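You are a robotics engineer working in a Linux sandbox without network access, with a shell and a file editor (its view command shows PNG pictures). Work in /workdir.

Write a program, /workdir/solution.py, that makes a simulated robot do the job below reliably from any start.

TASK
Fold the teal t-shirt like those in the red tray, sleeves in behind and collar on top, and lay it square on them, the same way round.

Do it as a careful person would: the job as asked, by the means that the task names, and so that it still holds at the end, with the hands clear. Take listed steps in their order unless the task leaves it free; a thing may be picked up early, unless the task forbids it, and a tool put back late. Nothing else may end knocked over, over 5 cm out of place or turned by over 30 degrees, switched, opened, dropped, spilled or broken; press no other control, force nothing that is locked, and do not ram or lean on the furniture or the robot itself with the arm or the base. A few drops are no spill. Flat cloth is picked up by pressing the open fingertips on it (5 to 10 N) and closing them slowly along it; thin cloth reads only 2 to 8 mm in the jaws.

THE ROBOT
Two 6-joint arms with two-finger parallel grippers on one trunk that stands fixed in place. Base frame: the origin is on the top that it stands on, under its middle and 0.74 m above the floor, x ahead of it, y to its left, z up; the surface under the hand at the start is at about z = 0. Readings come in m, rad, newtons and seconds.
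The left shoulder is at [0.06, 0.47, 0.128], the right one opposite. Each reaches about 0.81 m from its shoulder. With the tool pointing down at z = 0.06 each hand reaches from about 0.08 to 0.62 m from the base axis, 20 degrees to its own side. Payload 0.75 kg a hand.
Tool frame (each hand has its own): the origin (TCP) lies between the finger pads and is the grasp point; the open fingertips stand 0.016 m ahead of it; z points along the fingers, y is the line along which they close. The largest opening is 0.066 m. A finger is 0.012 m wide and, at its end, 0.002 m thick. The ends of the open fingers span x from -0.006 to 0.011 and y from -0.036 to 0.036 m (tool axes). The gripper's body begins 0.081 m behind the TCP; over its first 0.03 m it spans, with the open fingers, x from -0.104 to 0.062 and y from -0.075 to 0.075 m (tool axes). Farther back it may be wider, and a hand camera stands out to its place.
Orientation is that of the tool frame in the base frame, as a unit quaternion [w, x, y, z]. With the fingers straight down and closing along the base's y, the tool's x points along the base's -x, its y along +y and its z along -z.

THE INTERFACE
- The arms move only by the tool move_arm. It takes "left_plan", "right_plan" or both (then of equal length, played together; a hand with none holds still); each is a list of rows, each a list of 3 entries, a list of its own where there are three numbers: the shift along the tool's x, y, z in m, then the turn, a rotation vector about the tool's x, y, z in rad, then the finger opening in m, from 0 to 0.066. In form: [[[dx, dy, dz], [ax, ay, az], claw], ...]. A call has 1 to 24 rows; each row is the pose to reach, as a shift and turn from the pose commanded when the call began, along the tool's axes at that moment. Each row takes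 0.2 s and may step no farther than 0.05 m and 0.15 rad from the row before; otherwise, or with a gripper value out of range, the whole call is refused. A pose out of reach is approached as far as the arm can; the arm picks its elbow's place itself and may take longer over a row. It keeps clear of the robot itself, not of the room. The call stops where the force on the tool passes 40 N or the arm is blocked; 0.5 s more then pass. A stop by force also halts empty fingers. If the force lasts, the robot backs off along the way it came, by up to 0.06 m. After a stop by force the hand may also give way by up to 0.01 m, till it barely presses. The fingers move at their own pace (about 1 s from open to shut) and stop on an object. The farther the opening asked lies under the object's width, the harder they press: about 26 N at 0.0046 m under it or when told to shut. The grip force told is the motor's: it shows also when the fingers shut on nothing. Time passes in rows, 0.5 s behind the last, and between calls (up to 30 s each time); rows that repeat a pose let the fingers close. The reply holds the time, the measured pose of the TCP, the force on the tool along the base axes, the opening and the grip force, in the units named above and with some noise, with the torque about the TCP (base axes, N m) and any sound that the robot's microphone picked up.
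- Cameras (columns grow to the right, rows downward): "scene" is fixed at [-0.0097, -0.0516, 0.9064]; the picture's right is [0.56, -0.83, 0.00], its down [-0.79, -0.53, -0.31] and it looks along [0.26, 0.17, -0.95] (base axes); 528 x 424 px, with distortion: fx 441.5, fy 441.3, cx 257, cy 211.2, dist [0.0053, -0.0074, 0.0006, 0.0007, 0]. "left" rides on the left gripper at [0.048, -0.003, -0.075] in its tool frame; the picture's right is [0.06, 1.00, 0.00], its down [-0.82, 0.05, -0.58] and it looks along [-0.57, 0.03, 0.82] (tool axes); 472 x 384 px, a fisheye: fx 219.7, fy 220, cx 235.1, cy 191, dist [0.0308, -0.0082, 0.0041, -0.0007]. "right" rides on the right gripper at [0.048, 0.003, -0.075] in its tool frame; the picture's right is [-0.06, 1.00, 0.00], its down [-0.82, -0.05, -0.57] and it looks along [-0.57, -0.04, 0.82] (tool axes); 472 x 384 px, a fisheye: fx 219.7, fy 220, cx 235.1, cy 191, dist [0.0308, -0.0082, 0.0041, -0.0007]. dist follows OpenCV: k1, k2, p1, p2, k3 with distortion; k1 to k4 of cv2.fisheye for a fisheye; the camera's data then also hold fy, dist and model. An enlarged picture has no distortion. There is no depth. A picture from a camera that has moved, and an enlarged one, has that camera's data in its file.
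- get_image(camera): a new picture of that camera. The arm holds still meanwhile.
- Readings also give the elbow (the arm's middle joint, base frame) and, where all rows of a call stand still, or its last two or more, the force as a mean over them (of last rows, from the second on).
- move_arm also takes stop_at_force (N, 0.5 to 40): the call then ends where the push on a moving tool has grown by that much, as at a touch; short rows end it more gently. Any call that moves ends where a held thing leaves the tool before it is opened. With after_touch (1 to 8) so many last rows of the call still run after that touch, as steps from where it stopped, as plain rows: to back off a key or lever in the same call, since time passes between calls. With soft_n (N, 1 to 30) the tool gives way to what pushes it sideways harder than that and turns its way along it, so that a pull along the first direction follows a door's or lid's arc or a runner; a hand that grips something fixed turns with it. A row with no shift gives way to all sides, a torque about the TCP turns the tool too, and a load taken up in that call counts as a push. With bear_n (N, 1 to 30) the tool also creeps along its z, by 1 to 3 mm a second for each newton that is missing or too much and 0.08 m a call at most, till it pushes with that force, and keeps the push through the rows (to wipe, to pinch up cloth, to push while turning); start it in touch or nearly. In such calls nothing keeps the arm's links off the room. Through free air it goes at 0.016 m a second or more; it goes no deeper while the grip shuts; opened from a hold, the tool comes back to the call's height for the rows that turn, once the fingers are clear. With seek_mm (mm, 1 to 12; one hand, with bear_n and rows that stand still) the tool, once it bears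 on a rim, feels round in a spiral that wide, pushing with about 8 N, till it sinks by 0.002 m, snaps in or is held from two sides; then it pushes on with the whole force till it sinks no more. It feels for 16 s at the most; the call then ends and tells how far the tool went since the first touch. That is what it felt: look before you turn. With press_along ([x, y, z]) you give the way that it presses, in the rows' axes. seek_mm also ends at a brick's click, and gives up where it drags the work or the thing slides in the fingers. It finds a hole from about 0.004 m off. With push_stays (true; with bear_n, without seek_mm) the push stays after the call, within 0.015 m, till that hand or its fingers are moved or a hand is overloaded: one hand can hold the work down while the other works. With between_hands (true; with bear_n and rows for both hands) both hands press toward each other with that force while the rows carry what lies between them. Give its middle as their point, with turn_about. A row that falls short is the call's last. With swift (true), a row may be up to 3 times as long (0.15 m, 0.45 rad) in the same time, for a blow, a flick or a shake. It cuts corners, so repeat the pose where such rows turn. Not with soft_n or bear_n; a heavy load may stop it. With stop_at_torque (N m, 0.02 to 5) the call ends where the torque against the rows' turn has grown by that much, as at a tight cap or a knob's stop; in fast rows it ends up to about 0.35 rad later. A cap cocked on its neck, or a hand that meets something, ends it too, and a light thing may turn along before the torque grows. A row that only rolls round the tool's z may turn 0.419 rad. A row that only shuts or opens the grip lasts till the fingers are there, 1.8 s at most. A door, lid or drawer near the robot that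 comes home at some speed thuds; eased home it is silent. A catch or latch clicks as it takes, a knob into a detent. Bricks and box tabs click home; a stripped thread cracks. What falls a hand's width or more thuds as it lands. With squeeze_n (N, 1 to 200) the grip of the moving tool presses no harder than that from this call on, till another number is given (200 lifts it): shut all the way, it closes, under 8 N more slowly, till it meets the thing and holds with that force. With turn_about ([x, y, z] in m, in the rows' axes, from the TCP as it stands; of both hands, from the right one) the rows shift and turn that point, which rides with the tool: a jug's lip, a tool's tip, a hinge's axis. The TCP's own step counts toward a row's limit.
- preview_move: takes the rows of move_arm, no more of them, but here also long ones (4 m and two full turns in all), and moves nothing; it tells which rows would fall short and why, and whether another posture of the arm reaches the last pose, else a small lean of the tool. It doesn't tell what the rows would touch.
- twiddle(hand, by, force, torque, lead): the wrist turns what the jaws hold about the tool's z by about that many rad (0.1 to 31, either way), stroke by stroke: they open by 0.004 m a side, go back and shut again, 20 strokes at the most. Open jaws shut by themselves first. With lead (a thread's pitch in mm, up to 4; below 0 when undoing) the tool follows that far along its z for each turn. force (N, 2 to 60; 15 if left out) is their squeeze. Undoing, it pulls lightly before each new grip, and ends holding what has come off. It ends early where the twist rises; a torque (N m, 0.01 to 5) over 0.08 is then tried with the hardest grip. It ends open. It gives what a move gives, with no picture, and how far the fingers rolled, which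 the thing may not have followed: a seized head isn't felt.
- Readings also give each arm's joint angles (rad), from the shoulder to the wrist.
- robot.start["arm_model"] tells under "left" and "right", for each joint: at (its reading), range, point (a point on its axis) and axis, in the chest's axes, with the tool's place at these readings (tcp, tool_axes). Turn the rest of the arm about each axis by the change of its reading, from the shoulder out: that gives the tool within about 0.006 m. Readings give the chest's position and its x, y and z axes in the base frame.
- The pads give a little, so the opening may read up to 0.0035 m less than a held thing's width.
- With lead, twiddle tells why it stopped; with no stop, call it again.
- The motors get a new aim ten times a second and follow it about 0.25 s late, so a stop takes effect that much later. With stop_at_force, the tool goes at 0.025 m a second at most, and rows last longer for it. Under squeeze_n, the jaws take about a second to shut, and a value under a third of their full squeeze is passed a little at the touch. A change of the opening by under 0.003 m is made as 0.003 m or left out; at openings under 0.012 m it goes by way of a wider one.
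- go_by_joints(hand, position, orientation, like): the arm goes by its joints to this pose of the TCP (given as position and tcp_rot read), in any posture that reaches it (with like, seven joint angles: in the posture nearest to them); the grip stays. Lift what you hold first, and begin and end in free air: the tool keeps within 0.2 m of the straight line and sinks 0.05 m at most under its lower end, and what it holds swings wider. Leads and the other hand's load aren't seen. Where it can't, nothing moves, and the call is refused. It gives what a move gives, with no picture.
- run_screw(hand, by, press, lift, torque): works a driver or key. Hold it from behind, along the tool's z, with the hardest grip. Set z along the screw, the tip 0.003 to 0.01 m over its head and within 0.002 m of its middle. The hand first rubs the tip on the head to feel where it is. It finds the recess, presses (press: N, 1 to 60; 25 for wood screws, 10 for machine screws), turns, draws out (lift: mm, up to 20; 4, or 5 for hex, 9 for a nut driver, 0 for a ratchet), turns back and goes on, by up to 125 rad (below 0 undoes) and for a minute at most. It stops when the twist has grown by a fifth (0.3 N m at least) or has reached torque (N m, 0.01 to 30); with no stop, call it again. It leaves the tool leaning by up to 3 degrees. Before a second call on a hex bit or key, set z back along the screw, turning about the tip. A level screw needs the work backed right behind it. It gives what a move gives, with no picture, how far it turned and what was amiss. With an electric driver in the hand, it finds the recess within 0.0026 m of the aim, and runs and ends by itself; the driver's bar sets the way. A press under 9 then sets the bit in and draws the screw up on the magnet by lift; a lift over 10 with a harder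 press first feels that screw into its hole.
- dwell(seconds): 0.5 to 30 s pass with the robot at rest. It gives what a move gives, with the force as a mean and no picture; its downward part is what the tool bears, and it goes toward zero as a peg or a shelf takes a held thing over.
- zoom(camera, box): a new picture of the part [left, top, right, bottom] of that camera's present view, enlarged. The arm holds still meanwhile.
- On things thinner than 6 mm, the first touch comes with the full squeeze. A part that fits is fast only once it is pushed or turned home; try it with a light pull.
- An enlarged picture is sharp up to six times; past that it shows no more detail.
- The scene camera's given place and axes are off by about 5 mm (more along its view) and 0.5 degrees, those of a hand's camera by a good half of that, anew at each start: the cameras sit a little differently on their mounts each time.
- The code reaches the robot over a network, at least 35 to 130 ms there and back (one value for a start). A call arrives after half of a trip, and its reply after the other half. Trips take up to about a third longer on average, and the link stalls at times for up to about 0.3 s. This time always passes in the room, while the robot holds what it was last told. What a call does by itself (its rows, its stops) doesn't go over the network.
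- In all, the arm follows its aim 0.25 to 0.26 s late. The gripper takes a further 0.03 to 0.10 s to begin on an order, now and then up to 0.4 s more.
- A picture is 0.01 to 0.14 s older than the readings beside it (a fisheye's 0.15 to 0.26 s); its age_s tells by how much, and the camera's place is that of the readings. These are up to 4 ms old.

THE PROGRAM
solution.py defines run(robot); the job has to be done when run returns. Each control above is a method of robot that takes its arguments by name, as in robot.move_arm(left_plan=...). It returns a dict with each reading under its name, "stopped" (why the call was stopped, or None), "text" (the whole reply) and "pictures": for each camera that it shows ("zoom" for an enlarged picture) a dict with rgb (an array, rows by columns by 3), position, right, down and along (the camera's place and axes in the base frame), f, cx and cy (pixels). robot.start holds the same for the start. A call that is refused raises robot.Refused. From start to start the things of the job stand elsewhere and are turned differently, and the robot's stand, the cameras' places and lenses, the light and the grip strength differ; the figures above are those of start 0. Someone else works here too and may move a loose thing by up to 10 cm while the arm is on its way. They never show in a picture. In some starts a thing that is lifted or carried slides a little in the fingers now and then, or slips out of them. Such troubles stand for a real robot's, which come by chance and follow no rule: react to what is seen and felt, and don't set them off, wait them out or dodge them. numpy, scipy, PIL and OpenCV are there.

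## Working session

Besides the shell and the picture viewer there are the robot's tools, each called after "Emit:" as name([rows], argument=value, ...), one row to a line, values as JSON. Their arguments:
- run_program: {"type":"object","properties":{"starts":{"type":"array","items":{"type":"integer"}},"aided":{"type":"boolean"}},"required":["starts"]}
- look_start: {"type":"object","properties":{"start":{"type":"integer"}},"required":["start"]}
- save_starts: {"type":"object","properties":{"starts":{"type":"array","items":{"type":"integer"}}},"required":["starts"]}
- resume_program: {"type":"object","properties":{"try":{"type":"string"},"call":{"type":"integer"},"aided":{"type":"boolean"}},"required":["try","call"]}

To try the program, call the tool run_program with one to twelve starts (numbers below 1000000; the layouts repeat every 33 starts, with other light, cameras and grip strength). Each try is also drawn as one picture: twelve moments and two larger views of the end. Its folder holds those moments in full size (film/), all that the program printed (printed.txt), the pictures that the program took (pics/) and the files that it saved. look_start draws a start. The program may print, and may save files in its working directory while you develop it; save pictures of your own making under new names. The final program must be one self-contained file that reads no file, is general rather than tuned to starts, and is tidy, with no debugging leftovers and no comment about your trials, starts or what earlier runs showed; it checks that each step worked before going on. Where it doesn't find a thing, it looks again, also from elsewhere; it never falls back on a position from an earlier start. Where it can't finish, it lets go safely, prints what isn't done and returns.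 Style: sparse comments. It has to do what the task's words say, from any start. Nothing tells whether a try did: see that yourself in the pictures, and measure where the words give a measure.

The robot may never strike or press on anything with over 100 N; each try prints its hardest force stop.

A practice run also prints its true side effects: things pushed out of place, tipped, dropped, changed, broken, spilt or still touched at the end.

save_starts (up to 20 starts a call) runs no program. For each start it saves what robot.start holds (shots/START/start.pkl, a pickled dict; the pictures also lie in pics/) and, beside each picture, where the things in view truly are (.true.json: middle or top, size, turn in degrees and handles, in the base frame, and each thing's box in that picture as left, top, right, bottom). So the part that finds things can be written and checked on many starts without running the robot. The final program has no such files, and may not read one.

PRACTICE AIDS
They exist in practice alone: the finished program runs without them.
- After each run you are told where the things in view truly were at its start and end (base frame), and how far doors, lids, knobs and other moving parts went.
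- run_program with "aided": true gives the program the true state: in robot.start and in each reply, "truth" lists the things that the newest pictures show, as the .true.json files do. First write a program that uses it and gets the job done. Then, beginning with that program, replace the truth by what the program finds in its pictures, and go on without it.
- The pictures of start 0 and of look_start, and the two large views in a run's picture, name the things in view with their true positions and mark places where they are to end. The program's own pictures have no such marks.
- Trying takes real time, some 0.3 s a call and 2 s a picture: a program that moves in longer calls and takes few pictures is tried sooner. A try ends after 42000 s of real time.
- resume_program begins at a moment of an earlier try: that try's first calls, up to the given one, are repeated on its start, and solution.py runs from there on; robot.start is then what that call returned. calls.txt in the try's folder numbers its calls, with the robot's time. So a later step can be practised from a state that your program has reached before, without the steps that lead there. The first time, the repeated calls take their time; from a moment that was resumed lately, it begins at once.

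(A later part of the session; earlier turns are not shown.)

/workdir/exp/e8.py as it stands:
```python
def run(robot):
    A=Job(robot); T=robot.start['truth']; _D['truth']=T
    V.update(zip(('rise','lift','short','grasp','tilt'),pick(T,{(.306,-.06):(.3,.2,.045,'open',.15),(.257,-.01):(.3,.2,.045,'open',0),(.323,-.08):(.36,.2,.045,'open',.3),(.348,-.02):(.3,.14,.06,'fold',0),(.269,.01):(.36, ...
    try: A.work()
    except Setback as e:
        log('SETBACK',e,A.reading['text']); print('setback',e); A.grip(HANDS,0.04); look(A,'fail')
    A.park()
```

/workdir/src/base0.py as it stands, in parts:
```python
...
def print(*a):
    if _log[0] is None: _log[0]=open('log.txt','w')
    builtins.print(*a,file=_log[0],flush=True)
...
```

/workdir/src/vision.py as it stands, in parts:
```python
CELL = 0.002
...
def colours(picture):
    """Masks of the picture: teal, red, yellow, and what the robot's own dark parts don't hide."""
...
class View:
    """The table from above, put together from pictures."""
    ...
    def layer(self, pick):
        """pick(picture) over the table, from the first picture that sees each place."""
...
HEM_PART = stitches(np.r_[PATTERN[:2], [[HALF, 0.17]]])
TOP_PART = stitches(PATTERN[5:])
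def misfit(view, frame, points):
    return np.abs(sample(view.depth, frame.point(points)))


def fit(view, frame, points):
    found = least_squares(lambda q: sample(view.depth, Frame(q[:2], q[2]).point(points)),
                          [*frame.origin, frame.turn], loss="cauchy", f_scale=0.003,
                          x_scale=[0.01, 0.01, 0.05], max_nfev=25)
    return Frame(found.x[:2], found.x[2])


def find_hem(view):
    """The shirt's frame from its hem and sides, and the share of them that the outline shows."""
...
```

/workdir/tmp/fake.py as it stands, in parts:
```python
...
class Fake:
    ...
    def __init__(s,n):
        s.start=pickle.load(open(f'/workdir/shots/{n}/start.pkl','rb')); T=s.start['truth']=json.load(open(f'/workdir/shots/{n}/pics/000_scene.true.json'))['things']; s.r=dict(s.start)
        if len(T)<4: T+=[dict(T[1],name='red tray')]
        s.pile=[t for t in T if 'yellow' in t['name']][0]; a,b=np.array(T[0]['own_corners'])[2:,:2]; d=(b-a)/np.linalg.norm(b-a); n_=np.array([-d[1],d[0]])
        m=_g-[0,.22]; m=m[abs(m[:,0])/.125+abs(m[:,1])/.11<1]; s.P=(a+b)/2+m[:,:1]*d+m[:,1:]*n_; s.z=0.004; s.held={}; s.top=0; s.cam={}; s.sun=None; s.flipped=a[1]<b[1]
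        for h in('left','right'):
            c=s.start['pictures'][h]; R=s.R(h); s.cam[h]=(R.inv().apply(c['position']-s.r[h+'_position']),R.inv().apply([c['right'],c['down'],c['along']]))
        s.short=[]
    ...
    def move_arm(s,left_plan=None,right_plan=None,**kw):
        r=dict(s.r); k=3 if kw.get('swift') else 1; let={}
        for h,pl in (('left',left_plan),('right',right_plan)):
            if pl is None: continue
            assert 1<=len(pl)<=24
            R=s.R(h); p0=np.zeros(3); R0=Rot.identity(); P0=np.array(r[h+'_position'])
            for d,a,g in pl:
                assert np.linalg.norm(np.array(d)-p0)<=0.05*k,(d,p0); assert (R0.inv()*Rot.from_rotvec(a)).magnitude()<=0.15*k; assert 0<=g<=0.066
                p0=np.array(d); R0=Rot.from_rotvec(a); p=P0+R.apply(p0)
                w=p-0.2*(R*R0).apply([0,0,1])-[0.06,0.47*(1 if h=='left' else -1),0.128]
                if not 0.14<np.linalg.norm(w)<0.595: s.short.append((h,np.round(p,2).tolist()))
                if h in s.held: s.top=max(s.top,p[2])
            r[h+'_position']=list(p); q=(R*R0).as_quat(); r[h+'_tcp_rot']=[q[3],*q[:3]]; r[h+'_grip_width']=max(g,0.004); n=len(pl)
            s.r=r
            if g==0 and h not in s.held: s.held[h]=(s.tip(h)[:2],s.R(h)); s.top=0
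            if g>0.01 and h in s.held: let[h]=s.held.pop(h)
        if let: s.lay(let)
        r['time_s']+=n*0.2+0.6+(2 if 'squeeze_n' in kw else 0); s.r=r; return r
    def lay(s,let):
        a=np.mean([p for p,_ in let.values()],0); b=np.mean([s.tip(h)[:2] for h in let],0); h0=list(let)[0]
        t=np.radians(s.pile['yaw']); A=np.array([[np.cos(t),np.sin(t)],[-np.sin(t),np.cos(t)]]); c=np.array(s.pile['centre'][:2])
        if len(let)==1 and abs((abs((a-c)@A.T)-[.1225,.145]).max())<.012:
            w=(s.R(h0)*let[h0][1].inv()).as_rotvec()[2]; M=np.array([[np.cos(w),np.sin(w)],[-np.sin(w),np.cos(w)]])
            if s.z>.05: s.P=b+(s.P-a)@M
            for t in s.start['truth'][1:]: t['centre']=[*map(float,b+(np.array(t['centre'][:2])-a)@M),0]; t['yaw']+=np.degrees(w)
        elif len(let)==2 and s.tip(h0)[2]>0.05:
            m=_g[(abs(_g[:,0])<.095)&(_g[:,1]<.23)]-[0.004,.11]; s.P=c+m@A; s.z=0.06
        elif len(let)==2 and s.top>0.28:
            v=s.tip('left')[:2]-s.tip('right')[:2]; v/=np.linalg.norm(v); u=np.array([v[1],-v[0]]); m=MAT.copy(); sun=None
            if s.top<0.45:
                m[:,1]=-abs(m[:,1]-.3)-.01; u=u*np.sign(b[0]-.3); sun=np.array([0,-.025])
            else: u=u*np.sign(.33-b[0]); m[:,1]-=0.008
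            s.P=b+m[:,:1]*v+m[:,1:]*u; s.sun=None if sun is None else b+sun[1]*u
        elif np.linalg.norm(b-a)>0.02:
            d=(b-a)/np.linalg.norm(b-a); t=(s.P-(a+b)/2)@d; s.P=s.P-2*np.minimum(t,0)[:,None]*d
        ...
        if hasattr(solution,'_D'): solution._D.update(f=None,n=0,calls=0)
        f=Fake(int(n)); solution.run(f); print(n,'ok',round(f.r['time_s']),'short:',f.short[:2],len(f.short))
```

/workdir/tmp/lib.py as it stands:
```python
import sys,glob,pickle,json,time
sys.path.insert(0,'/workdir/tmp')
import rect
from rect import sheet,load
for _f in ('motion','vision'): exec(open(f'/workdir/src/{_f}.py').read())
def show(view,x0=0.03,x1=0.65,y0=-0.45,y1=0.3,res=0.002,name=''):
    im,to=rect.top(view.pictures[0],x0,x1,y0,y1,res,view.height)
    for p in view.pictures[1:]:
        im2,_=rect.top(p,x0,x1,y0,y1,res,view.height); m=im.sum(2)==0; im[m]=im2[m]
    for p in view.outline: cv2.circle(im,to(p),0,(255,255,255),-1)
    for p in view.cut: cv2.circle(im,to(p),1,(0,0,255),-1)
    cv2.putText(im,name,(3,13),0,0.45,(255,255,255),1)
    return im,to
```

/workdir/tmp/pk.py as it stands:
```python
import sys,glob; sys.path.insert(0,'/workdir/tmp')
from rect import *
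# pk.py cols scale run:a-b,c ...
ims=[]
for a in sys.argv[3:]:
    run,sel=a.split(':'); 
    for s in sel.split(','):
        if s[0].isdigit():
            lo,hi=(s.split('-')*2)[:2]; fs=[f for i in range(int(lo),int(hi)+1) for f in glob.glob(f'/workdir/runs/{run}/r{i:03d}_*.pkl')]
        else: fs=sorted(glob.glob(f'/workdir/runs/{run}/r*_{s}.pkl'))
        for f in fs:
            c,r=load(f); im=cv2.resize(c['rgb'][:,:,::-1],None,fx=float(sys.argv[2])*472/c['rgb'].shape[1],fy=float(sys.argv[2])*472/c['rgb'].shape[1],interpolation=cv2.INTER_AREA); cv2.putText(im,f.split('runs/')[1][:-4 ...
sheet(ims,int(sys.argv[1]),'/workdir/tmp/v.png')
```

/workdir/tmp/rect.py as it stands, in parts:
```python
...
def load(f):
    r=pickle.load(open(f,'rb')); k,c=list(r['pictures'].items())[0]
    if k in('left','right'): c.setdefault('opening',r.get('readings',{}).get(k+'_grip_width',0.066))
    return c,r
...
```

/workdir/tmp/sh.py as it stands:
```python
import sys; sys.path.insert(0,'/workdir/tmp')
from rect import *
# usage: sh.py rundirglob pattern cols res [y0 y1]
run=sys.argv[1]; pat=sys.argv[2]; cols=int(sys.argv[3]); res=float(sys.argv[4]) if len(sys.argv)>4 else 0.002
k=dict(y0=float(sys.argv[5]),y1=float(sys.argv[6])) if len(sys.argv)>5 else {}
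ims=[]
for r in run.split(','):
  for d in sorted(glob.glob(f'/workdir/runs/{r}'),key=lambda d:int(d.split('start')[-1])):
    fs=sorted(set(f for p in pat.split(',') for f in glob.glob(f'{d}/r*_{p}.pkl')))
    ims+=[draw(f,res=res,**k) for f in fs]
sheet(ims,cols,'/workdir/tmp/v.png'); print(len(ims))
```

```bash
cd /workdir && python3 - <<'E'
f=open('tmp/fake.py').read()
f=f.replace("r[h+'_grip_width']=max(g,0.004);","r[h+'_grip_width']=max(g,0.004); r[h+'_grip_force']=15*(g==0);")
f=f.replace("else: u=u*np.sign(.33-b[0]); m[:,1]-=0.008","""elif abs(u[1])>.8: u=-u*np.sign(u[1]*c[1]); s.flipped=False; m=m[m[:,1]<.25]
            else: u=u*np.sign(.33-b[0]); m[:,1]-=0.008; sun=np.array([0,.29]) if s.flipped else None""")
f=f.replace("s.flipped=a[1]<b[1]","s.flipped=a[1]<b[1]")
f=f.replace("s.short.append((h,np.round(p,2).tolist()))","s.short.append((h,np.round(p,2).tolist()))\n                X=(R*R0).apply([0,1,0]); off=(np.arctan2(X[1],X[0])-np.pi/2-np.arctan2(w[1],w[0])+np.pi)%(2*np.pi)-np.pi; s.roll=max(getattr(s,'roll',0),abs(off))")
f=f.replace("len(f.short))","len(f.short),'roll',round(f.roll,2))")
open('tmp/fake.py','w').write(f)
E
python3 tmp/fake.py 17 9 4 29 30 15; grep -hE 'SETBACK|INSPECT|hem|flat|top|bundle' /tmp/fk/{17,15}/log.txt | cut -c1-130
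```

```text
17 ok 197 short: [] 0 roll 1.56
9 ok 201 short: [] 0 roll 1.41
4 ok 199 short: [] 0 roll 1.54
29 ok 178 short: [] 0 roll 1.56
30 ok 200 short: [] 0 roll 1.41
15 ok 327 short: [] 0 roll 2.87
LOOK s0 0.0272 1 {'top_z': 0.111, 'own_corners': [[0.377, -0.02, 0.001], [0.314, -0.056, 0.001], [0.222, 0.015, 0.001], [0.387, -0
hem 0.0
LOOK s1 0.1047 1 {'top_z': 0.111, 'own_corners': [[0.377, -0.02, 0.001], [0.314, -0.056, 0.001], [0.222, 0.015, 0.001], [0.387, -0
hem 0.99717534
flat 0.12468373 sun 0.0 [ 0.147 -0.053] 0.00028403972205992637
LOOK s2 0.1465 1 {'top_z': 0.111, 'own_corners': [[0.377, -0.02, 0.001], [0.314, -0.056, 0.001], [0.222, 0.015, 0.001], [0.387, -0
hem 0.99739766
flat 0.00075470883 sun 0.0 [ 0.113 -0.053] -0.0026670766450455664
LOOK f1 0.1154 1 {'top_z': 0.111, 'own_corners': [[0.377, -0.02, 0.001], [0.314, -0.056, 0.001], [0.222, 0.015, 0.001], [0.387, -0
LOOK f-1 0.0847 1 {'top_z': 0.111, 'own_corners': [[0.377, -0.02, 0.001], [0.314, -0.056, 0.001], [0.222, 0.015, 0.001], [0.387, -
top 0.4346221100830749 0.43265496309093143 gap 0.15300000000000002
LOOK folded 0.0449 1 {'top_z': 0.111, 'own_corners': [[0.377, -0.02, 0.001], [0.314, -0.056, 0.001], [0.222, 0.015, 0.001], [0.387
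LOOK bundle 0.0449 1 {'top_z': 0.111, 'own_corners': [[0.377, -0.02, 0.001], [0.314, -0.056, 0.001], [0.222, 0.015, 0.001], [0.387
  pic47 call116 Vbundle
bundle [ 0.423 -0.053] 0.010219712219356088 0.1976405526053249 0.22530460277729733
INSPECT [0.003 0.003] -0.1 [0.189 0.23 ] 0.011 (np.float32(4.5769504e-08), (np.float64(0.012000000000000031), np.float64(0.0960000
INSPECT [0.002 0.003] -0.0 [0.188 0.229] 0.012 (np.float32(4.0769656e-08), (np.float64(-0.007999999999999986), np.float64(0.104000
LOOK s0 0.0275 1 {'top_z': 0.111, 'own_corners': [[0.146, 0.062, 0.001], [0.219, 0.06, 0.001], [0.261, -0.049, 0.001], [0.182, 0.1
hem 0.0
LOOK s1 0.1034 1 {'top_z': 0.111, 'own_corners': [[0.146, 0.062, 0.001], [0.219, 0.06, 0.001], [0.261, -0.049, 0.001], [0.182, 0.1
hem 0.9957419
flat 0.12798147 sun 0.0 [0.15  0.055] -0.0016119646577031038
LOOK s2 0.1458 1 {'top_z': 0.111, 'own_corners': [[0.146, 0.062, 0.001], [0.219, 0.06, 0.001], [0.261, -0.049, 0.001], [0.182, 0.1
hem 0.9968674
flat 0.0009996628 sun 0.0006918672 [0.115 0.055] -0.0019358000092330931
LOOK s3 0.0792 1 {'top_z': 0.111, 'own_corners': [[0.146, 0.062, 0.001], [0.219, 0.06, 0.001], [0.261, -0.049, 0.001], [0.182, 0.1
hem 0.9960793
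flat 0.17657648 sun 0.0 [ 0.312 -0.045] 1.5715120803941527
LOOK s4 0.1456 1 {'top_z': 0.111, 'own_corners': [[0.146, 0.062, 0.001], [0.219, 0.06, 0.001], [0.261, -0.049, 0.001], [0.182, 0.1
hem 0.9953599
flat 0.0010177232 sun 0.0 [0.111 0.054] 0.026743732727805822
LOOK f1 0.1152 1 {'top_z': 0.111, 'own_corners': [[0.146, 0.062, 0.001], [0.219, 0.06, 0.001], [0.261, -0.049, 0.001], [0.182, 0.1
LOOK f-1 0.0852 1 {'top_z': 0.111, 'own_corners': [[0.146, 0.062, 0.001], [0.219, 0.06, 0.001], [0.261, -0.049, 0.001], [0.182, 0.
top 0.4340237130596578 0.4323669194086931 gap 0.155
LOOK folded 0.0449 1 {'top_z': 0.111, 'own_corners': [[0.146, 0.062, 0.001], [0.219, 0.06, 0.001], [0.261, -0.049, 0.001], [0.182,
LOOK bundle 0.0449 1 {'top_z': 0.111, 'own_corners': [[0.146, 0.062, 0.001], [0.219, 0.06, 0.001], [0.261, -0.049, 0.001], [0.182,
  pic65 call168 Vbundle
bundle [0.419 0.06 ] 1.49594292990721 0.19749348870654318 0.22546888123532297
INSPECT [0.002 0.003] -0.0 [0.188 0.23 ] 0.01 (np.float32(4.6333472e-08), (np.float64(-0.017999999999999995), np.float64(0.0760000
INSPECT [0.006 0.007] -0.0 [0.187 0.23 ] 0.015 (np.float32(4.0603855e-08), (np.float64(-0.009999999999999988), np.float64(0.078000
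```

```bash
cd /workdir && cat > tmp/t_flat.py <<'E'
exec(open('/workdir/tmp/lib.py').read())
for f in sorted(glob.glob('/workdir/runs/01[13]_start*/r*_Vs[12].pkl')):
    c,r=load(f); view=View(c); fr,share=find_hem(view)
    if fr is None: print(f[14:],'none'); continue
    w=fit(view,fr,np.r_[HEM_PART,TOP_PART])
    print(f[14:],round(float(share),2),round(float(np.percentile(misfit(view,w,TOP_PART),70)),3),round(float(view.layer(lambda p:colours(p)['yellow'])[view.depth>.03].sum()*CELL**2),5),w.origin.round(3),round(w.turn,2),len(view.cut))
print([round(float(find_hem(View(pickle.load(open(f'/workdir/shots/{n}/start.pkl','rb'))['pictures']['scene']))[1]),2) for n in range(33)])
E
python3 tmp/t_flat.py
```

```text
011_start17/r008_Vs1.pkl 0.96 0.144 0.0 [ 0.205 -0.084] -0.05 0
011_start17/r014_Vs2.pkl 0.97 0.006 0.0 [ 0.119 -0.081] 0.02 0
011_start23/r008_Vs1.pkl 0.96 0.165 0.0 [ 0.228 -0.051] -0.01 0
011_start23/r014_Vs2.pkl 0.92 0.044 0.0 [ 0.124 -0.056] -0.06 0
011_start28/r009_Vs1.pkl 0.89 0.151 0.0 [ 0.222 -0.094] 0.02 10
011_start29/r008_Vs1.pkl 0.96 0.157 0.0 [ 0.221 -0.053] -0.12 0
011_start4/r008_Vs1.pkl 0.87 0.155 0.0 [ 0.215 -0.174] -0.07 0
011_start4/r014_Vs2.pkl 0.87 0.006 0.0 [ 0.113 -0.157] 0.1 0
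011_start9/r009_Vs1.pkl 0.95 0.173 0.0 [ 0.258 -0.067] -0.04 8
011_start9/r015_Vs2.pkl 0.94 0.052 0.0 [ 0.142 -0.068] 0.01 0
013_start15/r015_Vs1.pkl 0.5 0.187 0.0 [0.349 0.21 ] -1.32 0
013_start17/r010_Vs1.pkl 0.95 0.152 0.0 [ 0.202 -0.122] -0.01 0
013_start17/r016_Vs2.pkl 0.9 0.005 0.0 [ 0.117 -0.098] -0.01 0
013_start28/r011_Vs1.pkl 0.92 0.152 0.0 [ 0.214 -0.124] 0.03 30
013_start28/r018_Vs2.pkl 0.9 0.004 0.0 [ 0.114 -0.079] -0.04 22
013_start29/r010_Vs1.pkl 0.96 0.146 0.0 [ 0.202 -0.117] 0.01 0
013_start29/r017_Vs2.pkl 0.97 0.004 0.0 [ 0.121 -0.099] 0.03 21
013_start4/r010_Vs1.pkl 0.93 0.149 0.0 [ 0.21  -0.177] 0.01 0
013_start4/r016_Vs2.pkl 0.87 0.005 0.0 [ 0.121 -0.167] 0.06 0
013_start9/r010_Vs1.pkl 0.91 0.144 0.0 [ 0.221 -0.126] 0.04 0
013_start9/r016_Vs2.pkl 0.93 0.009 0.0 [ 0.138 -0.101] 0.04 0
[0.0, 0.0, 0.0, 0.0, 0.0, 0.0, 0.0, 0.0, 0.0, 0.0, 0.0, 0.0, 0.0, 0.0, 0.0, 0.0, 0.0, 0.0, 0.0, 0.0, 0.0, 0.0, 0.0, 0.0, 0.0, 0.0, 0.0, 0.0, 0.0, 0.0, 0.0, 0.0, 0.0]
```

Emit:
run_program(starts=[116,108,103,128,129,114], aided=true)

```text
start 116: the program ran to its end; ended at 209 s after 164 calls; force stops 2, the hardest at 58 N; side effects: none; picture: runs/014_start116/film.png
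truly, at the start (base frame, m): teal t-shirt middle [0.306, -0.056, 0.032], its own corners (two of the hem, then the upper outer ends) [[0.377, -0.02, 0.001], [0.314, -0.056, 0.001], [0.222, 0.015, 0.001], [0.387, -0.105, 0.001]], the middle of its top edge [0.22, -0.068, 0.005], 20% lying open; folded yellow t-shirt middle [0.318, 0.303, 0.035], turned 87.0 degrees; folded white t-shirt middle [0.32, 0.303, 0.014], turned 85.0 degrees; red linen tray middle [0.321, 0.3, 0.007], turned 86.0 degrees
truly, at the end (base frame, m): teal t-shirt middle [0.358, 0.185, 0.044], its own corners (two of the hem, then the upper outer ends) [[0.382, -0.02, 0.002], [0.236, 0.07, 0.002], [0.402, 0.335, 0.054], [0.415, 0.149, 0.036]], the middle of its top edge [0.247, 0.238, 0.047], 43% lying open; red linen tray middle [0.318, 0.293, 0.007], turned 82.0 degrees; folded white t-shirt middle [0.321, 0.28, 0.014], turned 87.0 degrees; folded yellow t-shirt middle [0.31, 0.249, 0.035], turned 100.0 degrees

start 108: the program ran to its end; ended at 59 s after 44 calls; force stops 0; side effects: none; picture: runs/014_start108/film.png
truly, at the start (base frame, m): teal t-shirt middle [0.257, -0.011, 0.032], its own corners (two of the hem, then the upper outer ends) [[0.336, -0.006, 0.001], [0.264, -0.015, 0.001], [0.206, 0.086, 0.001], [0.313, -0.087, 0.001]], the middle of its top edge [0.173, 0.01, 0.005], 20% lying open; folded yellow t-shirt middle [0.355, 0.313, 0.035], turned 94.0 degrees; folded white t-shirt middle [0.355, 0.308, 0.014], turned 91.0 degrees; red linen tray middle [0.358, 0.31, 0.007], turned 93.0 degrees
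truly, at the end (base frame, m): teal t-shirt middle [0.391, -0.082, 0.007], its own corners (two of the hem, then the upper outer ends) [[0.211, -0.246, 0.006], [0.208, 0.047, 0.004], [0.464, 0.153, 0.005], [0.46, -0.259, 0.015]], the middle of its top edge [0.368, -0.065, 0.006], 65% lying open; folded yellow t-shirt middle [0.355, 0.313, 0.035], turned 94.0 degrees; folded white t-shirt middle [0.355, 0.308, 0.014], turned 91.0 degrees; red linen tray middle [0.358, 0.31, 0.007], turned 93.0 degrees
setback the fingers shut on nothing

start 103: the program ran to its end; ended at 242 s after 190 calls; force stops 0; side effects: none; picture: runs/014_start103/film.png
truly, at the start (base frame, m): teal t-shirt middle [0.323, -0.081, 0.032], its own corners (two of the hem, then the upper outer ends) [[0.397, -0.051, 0.001], [0.331, -0.082, 0.001], [0.245, -0.003, 0.001], [0.4, -0.136, 0.001]], the middle of its top edge [0.236, -0.086, 0.005], 20% lying open; folded yellow t-shirt middle [0.39, 0.221, 0.035], turned 94.0 degrees; folded white t-shirt middle [0.39, 0.216, 0.014], turned 91.0 degrees; red linen tray middle [0.393, 0.218, 0.007], turned 93.0 degrees
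truly, at the end (base frame, m): teal t-shirt middle [0.409, 0.171, 0.053], its own corners (two of the hem, then the upper outer ends) [[0.281, 0.125, 0.033], [0.456, 0.02, 0.014], [0.472, 0.32, 0.017], [0.403, 0.181, 0.062]], the middle of its top edge [0.281, 0.21, 0.047], 36% lying open; folded yellow t-shirt middle [0.385, 0.214, 0.035], turned 92.0 degrees; folded white t-shirt middle [0.386, 0.21, 0.014], turned 90.0 degrees; red linen tray middle [0.388, 0.211, 0.007], turned 91.0 degrees

start 128: the program ran to its end; ended at 180 s after 143 calls; force stops 0; side effects: none; picture: runs/014_start128/film.png
truly, at the start (base frame, m): teal t-shirt middle [0.348, -0.016, 0.032], its own corners (two of the hem, then the upper outer ends) [[0.419, 0.02, 0.001], [0.356, -0.016, 0.001], [0.263, 0.055, 0.001], [0.429, -0.064, 0.001]], the middle of its top edge [0.262, -0.029, 0.005], 21% lying open; folded yellow t-shirt middle [0.375, 0.36, 0.035], turned 98.0 degrees; folded white t-shirt middle [0.375, 0.352, 0.014], turned 96.0 degrees; red linen tray middle [0.378, 0.358, 0.007], turned 97.0 degrees
truly, at the end (base frame, m): teal t-shirt middle [0.37, 0.343, 0.057], its own corners (two of the hem, then the upper outer ends) [[0.352, 0.219, 0.007], [0.3, 0.425, 0.061], [0.334, 0.386, 0.063], [0.358, 0.289, 0.059]], the middle of its top edge [0.249, 0.33, 0.026], 31% lying open; folded yellow t-shirt middle [0.369, 0.356, 0.035], turned 102.0 degrees; folded white t-shirt middle [0.37, 0.346, 0.014], turned 99.0 degrees; red linen tray middle [0.372, 0.353, 0.007], turned 101.0 degrees

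start 129: the program ran to its end; ended at 216 s after 165 calls; force stops 0; side effects: none; picture: runs/014_start129/film.png
truly, at the start (base frame, m): teal t-shirt middle [0.269, 0.011, 0.032], its own corners (two of the hem, then the upper outer ends) [[0.348, -0.002, 0.001], [0.275, 0.006, 0.001], [0.241, 0.117, 0.001], [0.307, -0.076, 0.001]], the middle of its top edge [0.192, 0.05, 0.005], 21% lying open; folded yellow t-shirt middle [0.351, 0.326, 0.035], turned 120.0 degrees; folded white t-shirt middle [0.355, 0.328, 0.014], turned 118.0 degrees; red linen tray middle [0.355, 0.325, 0.007], turned 119.0 degrees
truly, at the end (base frame, m): teal t-shirt middle [0.402, 0.334, 0.052], its own corners (two of the hem, then the upper outer ends) [[0.372, 0.222, 0.044], [0.252, 0.338, 0.049], [0.328, 0.384, 0.061], [0.473, 0.279, 0.034]], the middle of its top edge [0.291, 0.28, 0.047], 32% lying open; folded yellow t-shirt middle [0.351, 0.321, 0.035], turned 121.0 degrees; folded white t-shirt middle [0.355, 0.322, 0.014], turned 119.0 degrees; red linen tray middle [0.355, 0.32, 0.007], turned 120.0 degrees

start 114: the program ran to its end; ended at 84 s after 61 calls; force stops 0; side effects: none; picture: runs/014_start114/film.png
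truly, at the start (base frame, m): teal t-shirt middle [0.225, 0.056, 0.032], its own corners (two of the hem, then the upper outer ends) [[0.146, 0.062, 0.001], [0.219, 0.06, 0.001], [0.261, -0.049, 0.001], [0.182, 0.14, 0.001]], the middle of its top edge [0.305, 0.022, 0.005], 21% lying open; folded yellow t-shirt middle [0.185, -0.22, 0.035], turned -78.0 degrees; folded white t-shirt middle [0.184, -0.21, 0.014], turned -80.0 degrees; red linen tray middle [0.182, -0.217, 0.007], turned -79.0 degrees
truly, at the end (base frame, m): teal t-shirt middle [0.225, 0.056, 0.032], its own corners (two of the hem, then the upper outer ends) [[0.146, 0.062, 0.001], [0.219, 0.06, 0.001], [0.261, -0.049, 0.001], [0.182, 0.14, 0.001]], the middle of its top edge [0.305, 0.022, 0.005], 21% lying open; folded yellow t-shirt middle [0.185, -0.22, 0.035], turned -78.0 degrees; folded white t-shirt middle [0.184, -0.21, 0.014], turned -80.0 degrees; red linen tray middle [0.182, -0.217, 0.007], turned -79.0 degrees
setback the tray could not be slid into place
```

```bash
cd /workdir; rm -f tmp/v.png; python3 tmp/sh.py '014_start116,014_start103,014_start128,014_start129' 'Vs2,Vs3,Vf*,Vbundle' 5 0.0016 -0.33 0.22
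```

```text
20
```

View /workdir/tmp/v.png

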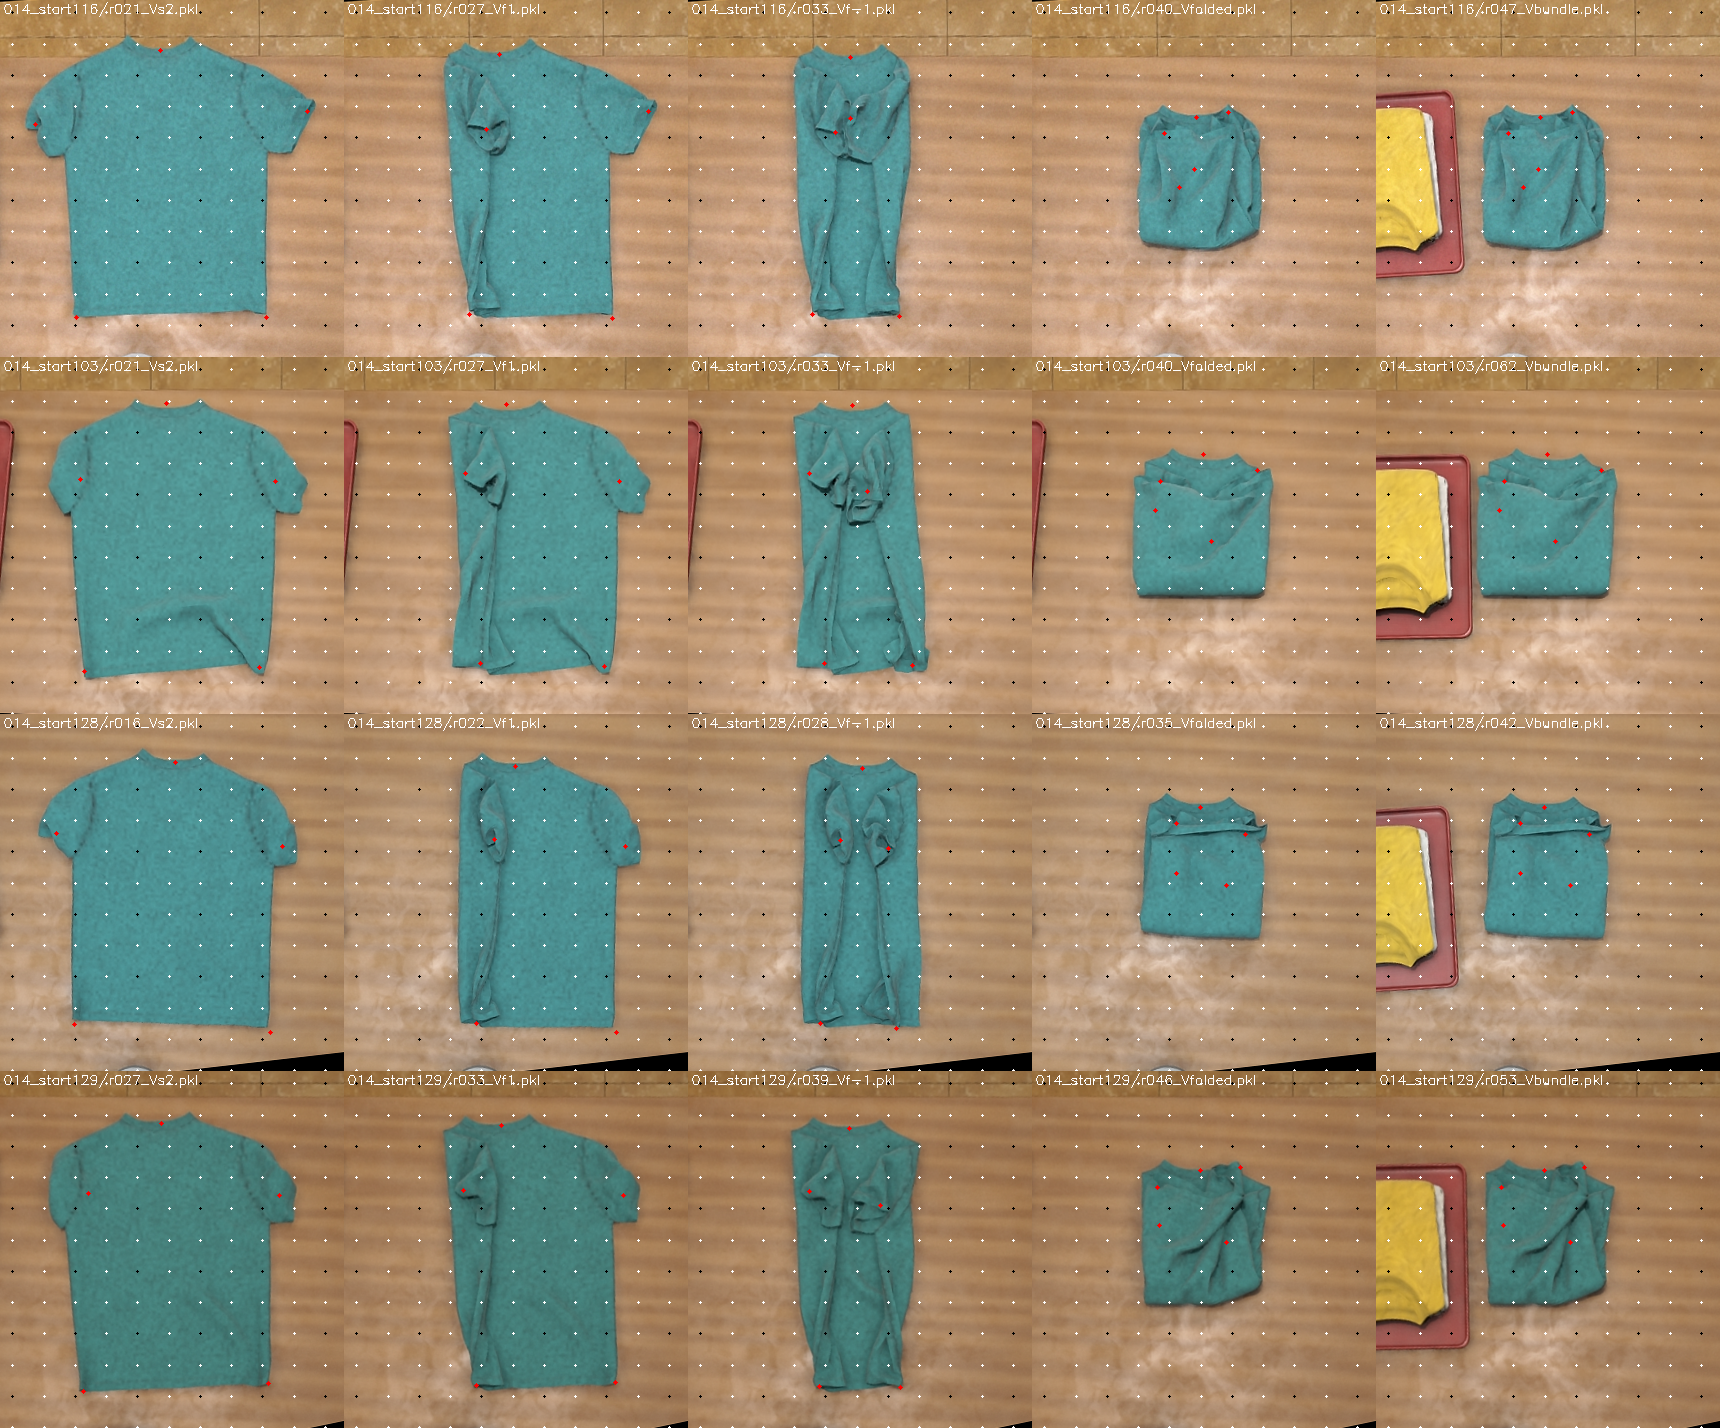

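```bash
cd /workdir && rm -f tmp/v.png; python3 - <<'E'
import glob,subprocess
args=[]
for s in (116,103,129,128):
    fs=sorted(glob.glob(f'runs/014_start{s}/r*_air.pkl')); n=int(fs[0].split('/r')[-1][:3])
    z=int(sorted(glob.glob(f'runs/014_start{s}/r*_Zend.pkl'))[0].split('/r')[-1][:3])
    args.append(f'014_start{s}:{n-2},{n-1},{n+1},{n+2},{z}')
subprocess.run(['python3','tmp/pk.py','5','0.9']+args)
E
for s in 116 103 129 128; do echo == $s; grep -A16 '^bundle' runs/014_start$s/log.txt | grep -v pic | cut -c1-230 | sed 's/w=[0-9]* //'; grep INSPECT runs/014_start$s/log.txt | cut -c1-80; done
```

```text
== 116
bundle [ 0.33  -0.047] -0.023677092089600563 0.18708194548927576 0.20716921948347874
  mv113 t=148.7 n=12  | l [0.427, 0.026, 0.062] e[-3, 3, 0] r1 F[-5, 4, 0] g51.4/0 | r [0.423, -0.119, 0.063] e[-2, -2, 1] r1 F[-3, -3, -1] g49.8/0
  aim left [0.428 0.018] [0.002 0.002] 0.95
  aim right [ 0.422 -0.112] [-0.002 -0.01 ] 0.93
  mv116 t=150.2 n=4  | l [0.431, 0.025, 0.024] e[0, -3, 13] r1 F[-2, 3, 12] g50.4/0 | r [0.422, -0.128, 0.018] e[2, 2, 8] r1 F[-1, -1, 5] g49.4/0
  mv117 t=153.4 n=1  | l [0.435, 0.027, 0.021] e[5, -2, 10] r1 F[1, 0, 6] g1.8/16 | r [0.422, -0.128, 0.017] e[3, 2, 6] r1 F[-1, -1, 7] g2.4/16
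  mv120 t=155.7 n=8  | l [0.332, 0.032, 0.294] e[2, 0, -8] r1 F[-2, 1, -3] g1.4/16 | r [0.332, -0.126, 0.288] e[2, 0, -14] r1 F[1, 1, -3] g2.2/16
  mv124 t=160.5 n=22  | l [0.236, 0.279, 0.09] e[12, -4, 18] r28 F[1, 0, 2] g1.4/16 | r [0.251, 0.121, 0.079] e[14, 0, -1] r2 F[2, 7, -1] g2.2/16
   TEXT  .0, 1.332, -0.457, 0.588, -0.129] right_elbow: [0.111, -0.256, 0.34] left joints allow a turn about the tool's z of: [1.396, -3.316] right joints allow a turn about the tool's z of: [3.142, -2.793] chest position: [-0.000
INSPECT [ 0.125 -0.016] -2.1 [0.435 0.155] 0.042 (np.float32(0.036666676), (np.f
INSPECT [ 0.061 -0.011] 14.5 [0.235 0.149] 0.131 (np.float32(0.013905143), (np.f
== 103
bundle [ 0.344 -0.05 ] -1.4149525617946848 0.20947343221758863 0.2137331708313549
  mv144 t=190.3 n=12  | l [0.451, 0.02, 0.06] e[1, 3, -1] r1 F[-6, 6, 0] g49.8/0 | r [0.442, -0.126, 0.061] e[0, -4, 0] r1 F[-4, -2, 1] g49.8/0
  aim left [0.445 0.012] [0.014 0.01 ] 0.94
  aim right [ 0.437 -0.117] [ 0.014 -0.004] 0.93
  mv147 t=192.0 n=4  | l [0.463, 0.027, 0.029] e[3, -2, 19] r1 F[-3, 5, 18] g48.0/0 | r [0.453, -0.127, 0.029] e[2, 1, 19] r1 F[-11, -9, 22] g47.4/0
  mv148 t=192.7 n=1  | l [0.462, 0.027, 0.029] e[3, -2, 9] r1 F[-2, 2, 12] g48.9/0 | r [0.453, -0.127, 0.029] e[2, 1, 9] r1 F[-7, -6, 15] g48.0/0
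  mv149 t=196.4 n=1  | l [0.462, 0.027, 0.026] e[2, -2, 6] r1 F[0, 1, 5] g2.1/17 | r [0.454, -0.127, 0.025] e[3, 1, 5] r1 F[2, 1, 2] g0.0/25
  mv150 t=197.2 n=1  | r [0.451, -0.128, 0.025] e[0, 0, -10] r1 F[3, 2, -1] g0.0/25
  mv151 t=198.7 n=1  | r [0.45, -0.126, 0.032] e[-1, 2, -3] r1 F[0, 0, 2] g65.7/0
  mv152 t=199.7 n=2  | r [0.456, -0.123, 0.031] e[5, 5, 21] r2 F[-3, -2, 16] g64.8/0
   TEXT  rce: 0.1 right_joint angles: [0.496, 0.667, 0.0, 1.368, 0.702, 1.138, -1.306] right_elbow: [0.2641, -0.3589, 0.327] right joints allow a turn about the tool's z of: [4.363, -1.745] chest position: [0.0001, -0.0001, 0.1281
  mv153 t=200.5 n=1  | r [0.456, -0.123, 0.032] e[4, 5, 9] r2 F[0, 0, 8] g65.7/0
  mv154 t=204.4 n=1  | r [0.454, -0.126, 0.027] e[3, 1, 5] r0 F[-3, -1, 6] g6.9/15
INSPECT [ 0.01  -0.011] -19.4 [0.22  0.218] 0.067 (np.float32(0.028701244), (np.
INSPECT [ 0.009 -0.01 ] -18.9 [0.22  0.217] 0.067 (np.float32(0.029626418), (np.
== 129
bundle [ 0.355 -0.052] 0.3282668114090084 0.18606156248031708 0.21094946148016294
  mv123 t=169.8 n=12  | l [0.457, 0.018, 0.065] e[-3, -1, 4] r1 F[-6, 4, 0] g50.0/0 | r [0.437, -0.123, 0.061] e[-4, -2, 0] r1 F[-5, -2, 0] g50.0/0
  aim left [0.457 0.013] [0.002 0.01 ] 0.93
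  aim right [ 0.438 -0.117] [ 0.006 -0.002] 0.96
  mv126 t=171.4 n=4  | l [0.46, 0.029, 0.024] e[-1, -4, 13] r1 F[-2, 3, 13] g48.8/0 | r [0.445, -0.124, 0.022] e[0, 3, 12] r1 F[-3, -4, 10] g49.0/0
  mv127 t=175.6 n=1  | l [0.458, 0.025, 0.024] e[-2, -8, 13] r1 F[0, 0, 10] g3.2/17 | r [0.447, -0.124, 0.019] e[1, 3, 9] r1 F[2, 0, 6] g1.6/17
  mv130 t=178.1 n=8  | l [0.356, 0.025, 0.289] e[1, 1, -13] r1 F[0, 0, -3] g2.6/15 | r [0.358, -0.131, 0.294] e[3, -3, -8] r1 F[0, 0, -2] g1.6/17
  mv134 t=182.6 n=17  | l [0.239, 0.264, 0.081] e[2, -1, 1] r1 F[0, 0, 1] g2.6/15 | r [0.24, 0.115, 0.073] e[1, 2, -7] r1 F[1, 6, -1] g1.6/16
INSPECT [ 0.006 -0.026] 2.4 [0.205 0.196] 0.029 (np.float32(0.02305169), (np.flo
INSPECT [ 0.009 -0.026] 2.4 [0.206 0.199] 0.031 (np.float32(0.022335408), (np.fl
== 128
bundle [ 0.37  -0.053] -2.6496850183822023 0.18573179159870354 0.20831362634455156
  mv103 t=133.1 n=13  | l [0.278, 0.025, 0.062] e[1, 3, 1] r1 F[-2, 3, 1] g39.7/0 | r [0.272, -0.118, 0.066] e[1, 0, 4] r0 F[0, 0, 0] g39.7/0
  aim left [0.277 0.017] [-0.01   0.002] 0.98
  aim right [ 0.271 -0.113] [-0.008 -0.004] 0.98
  mv106 t=134.6 n=4  | l [0.27, 0.023, 0.021] e[5, -3, 11] r1 F[0, 2, 9] g39.4/0 | r [0.265, -0.12, 0.022] e[4, 6, 12] r2 F[0, -2, 12] g39.4/0
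  mv107 t=137.6 n=1  | l [0.271, 0.023, 0.021] e[7, -4, 10] r2 F[1, 1, 8] g6.1/14 | r [0.266, -0.12, 0.022] e[6, 5, 11] r2 F[0, 0, 11] g7.7/14
  mv110 t=140.1 n=9  | l [0.369, 0.019, 0.32] e[-4, -2, -1] r0 F[-5, 4, -4] g5.8/12 | r [0.361, -0.123, 0.321] e[-5, 2, -1] r1 F[-4, -2, -3] g6.4/17
  mv114 t=144.8 n=20  | l [0.378, 0.289, 0.081] e[-6, -2, 1] r1 F[-4, 0, 1] g5.8/13 | r [0.388, 0.142, 0.08] e[-3, 0, 1] r1 F[-5, -8, 1] g6.4/17
INSPECT [0.007 0.009] -0.6 [0.186 0.218] 0.022 (np.float32(0.029660607), (np.flo
INSPECT [0.009 0.007] 0.1 [0.188 0.217] 0.026 (np.float32(0.033408172), (np.floa
```

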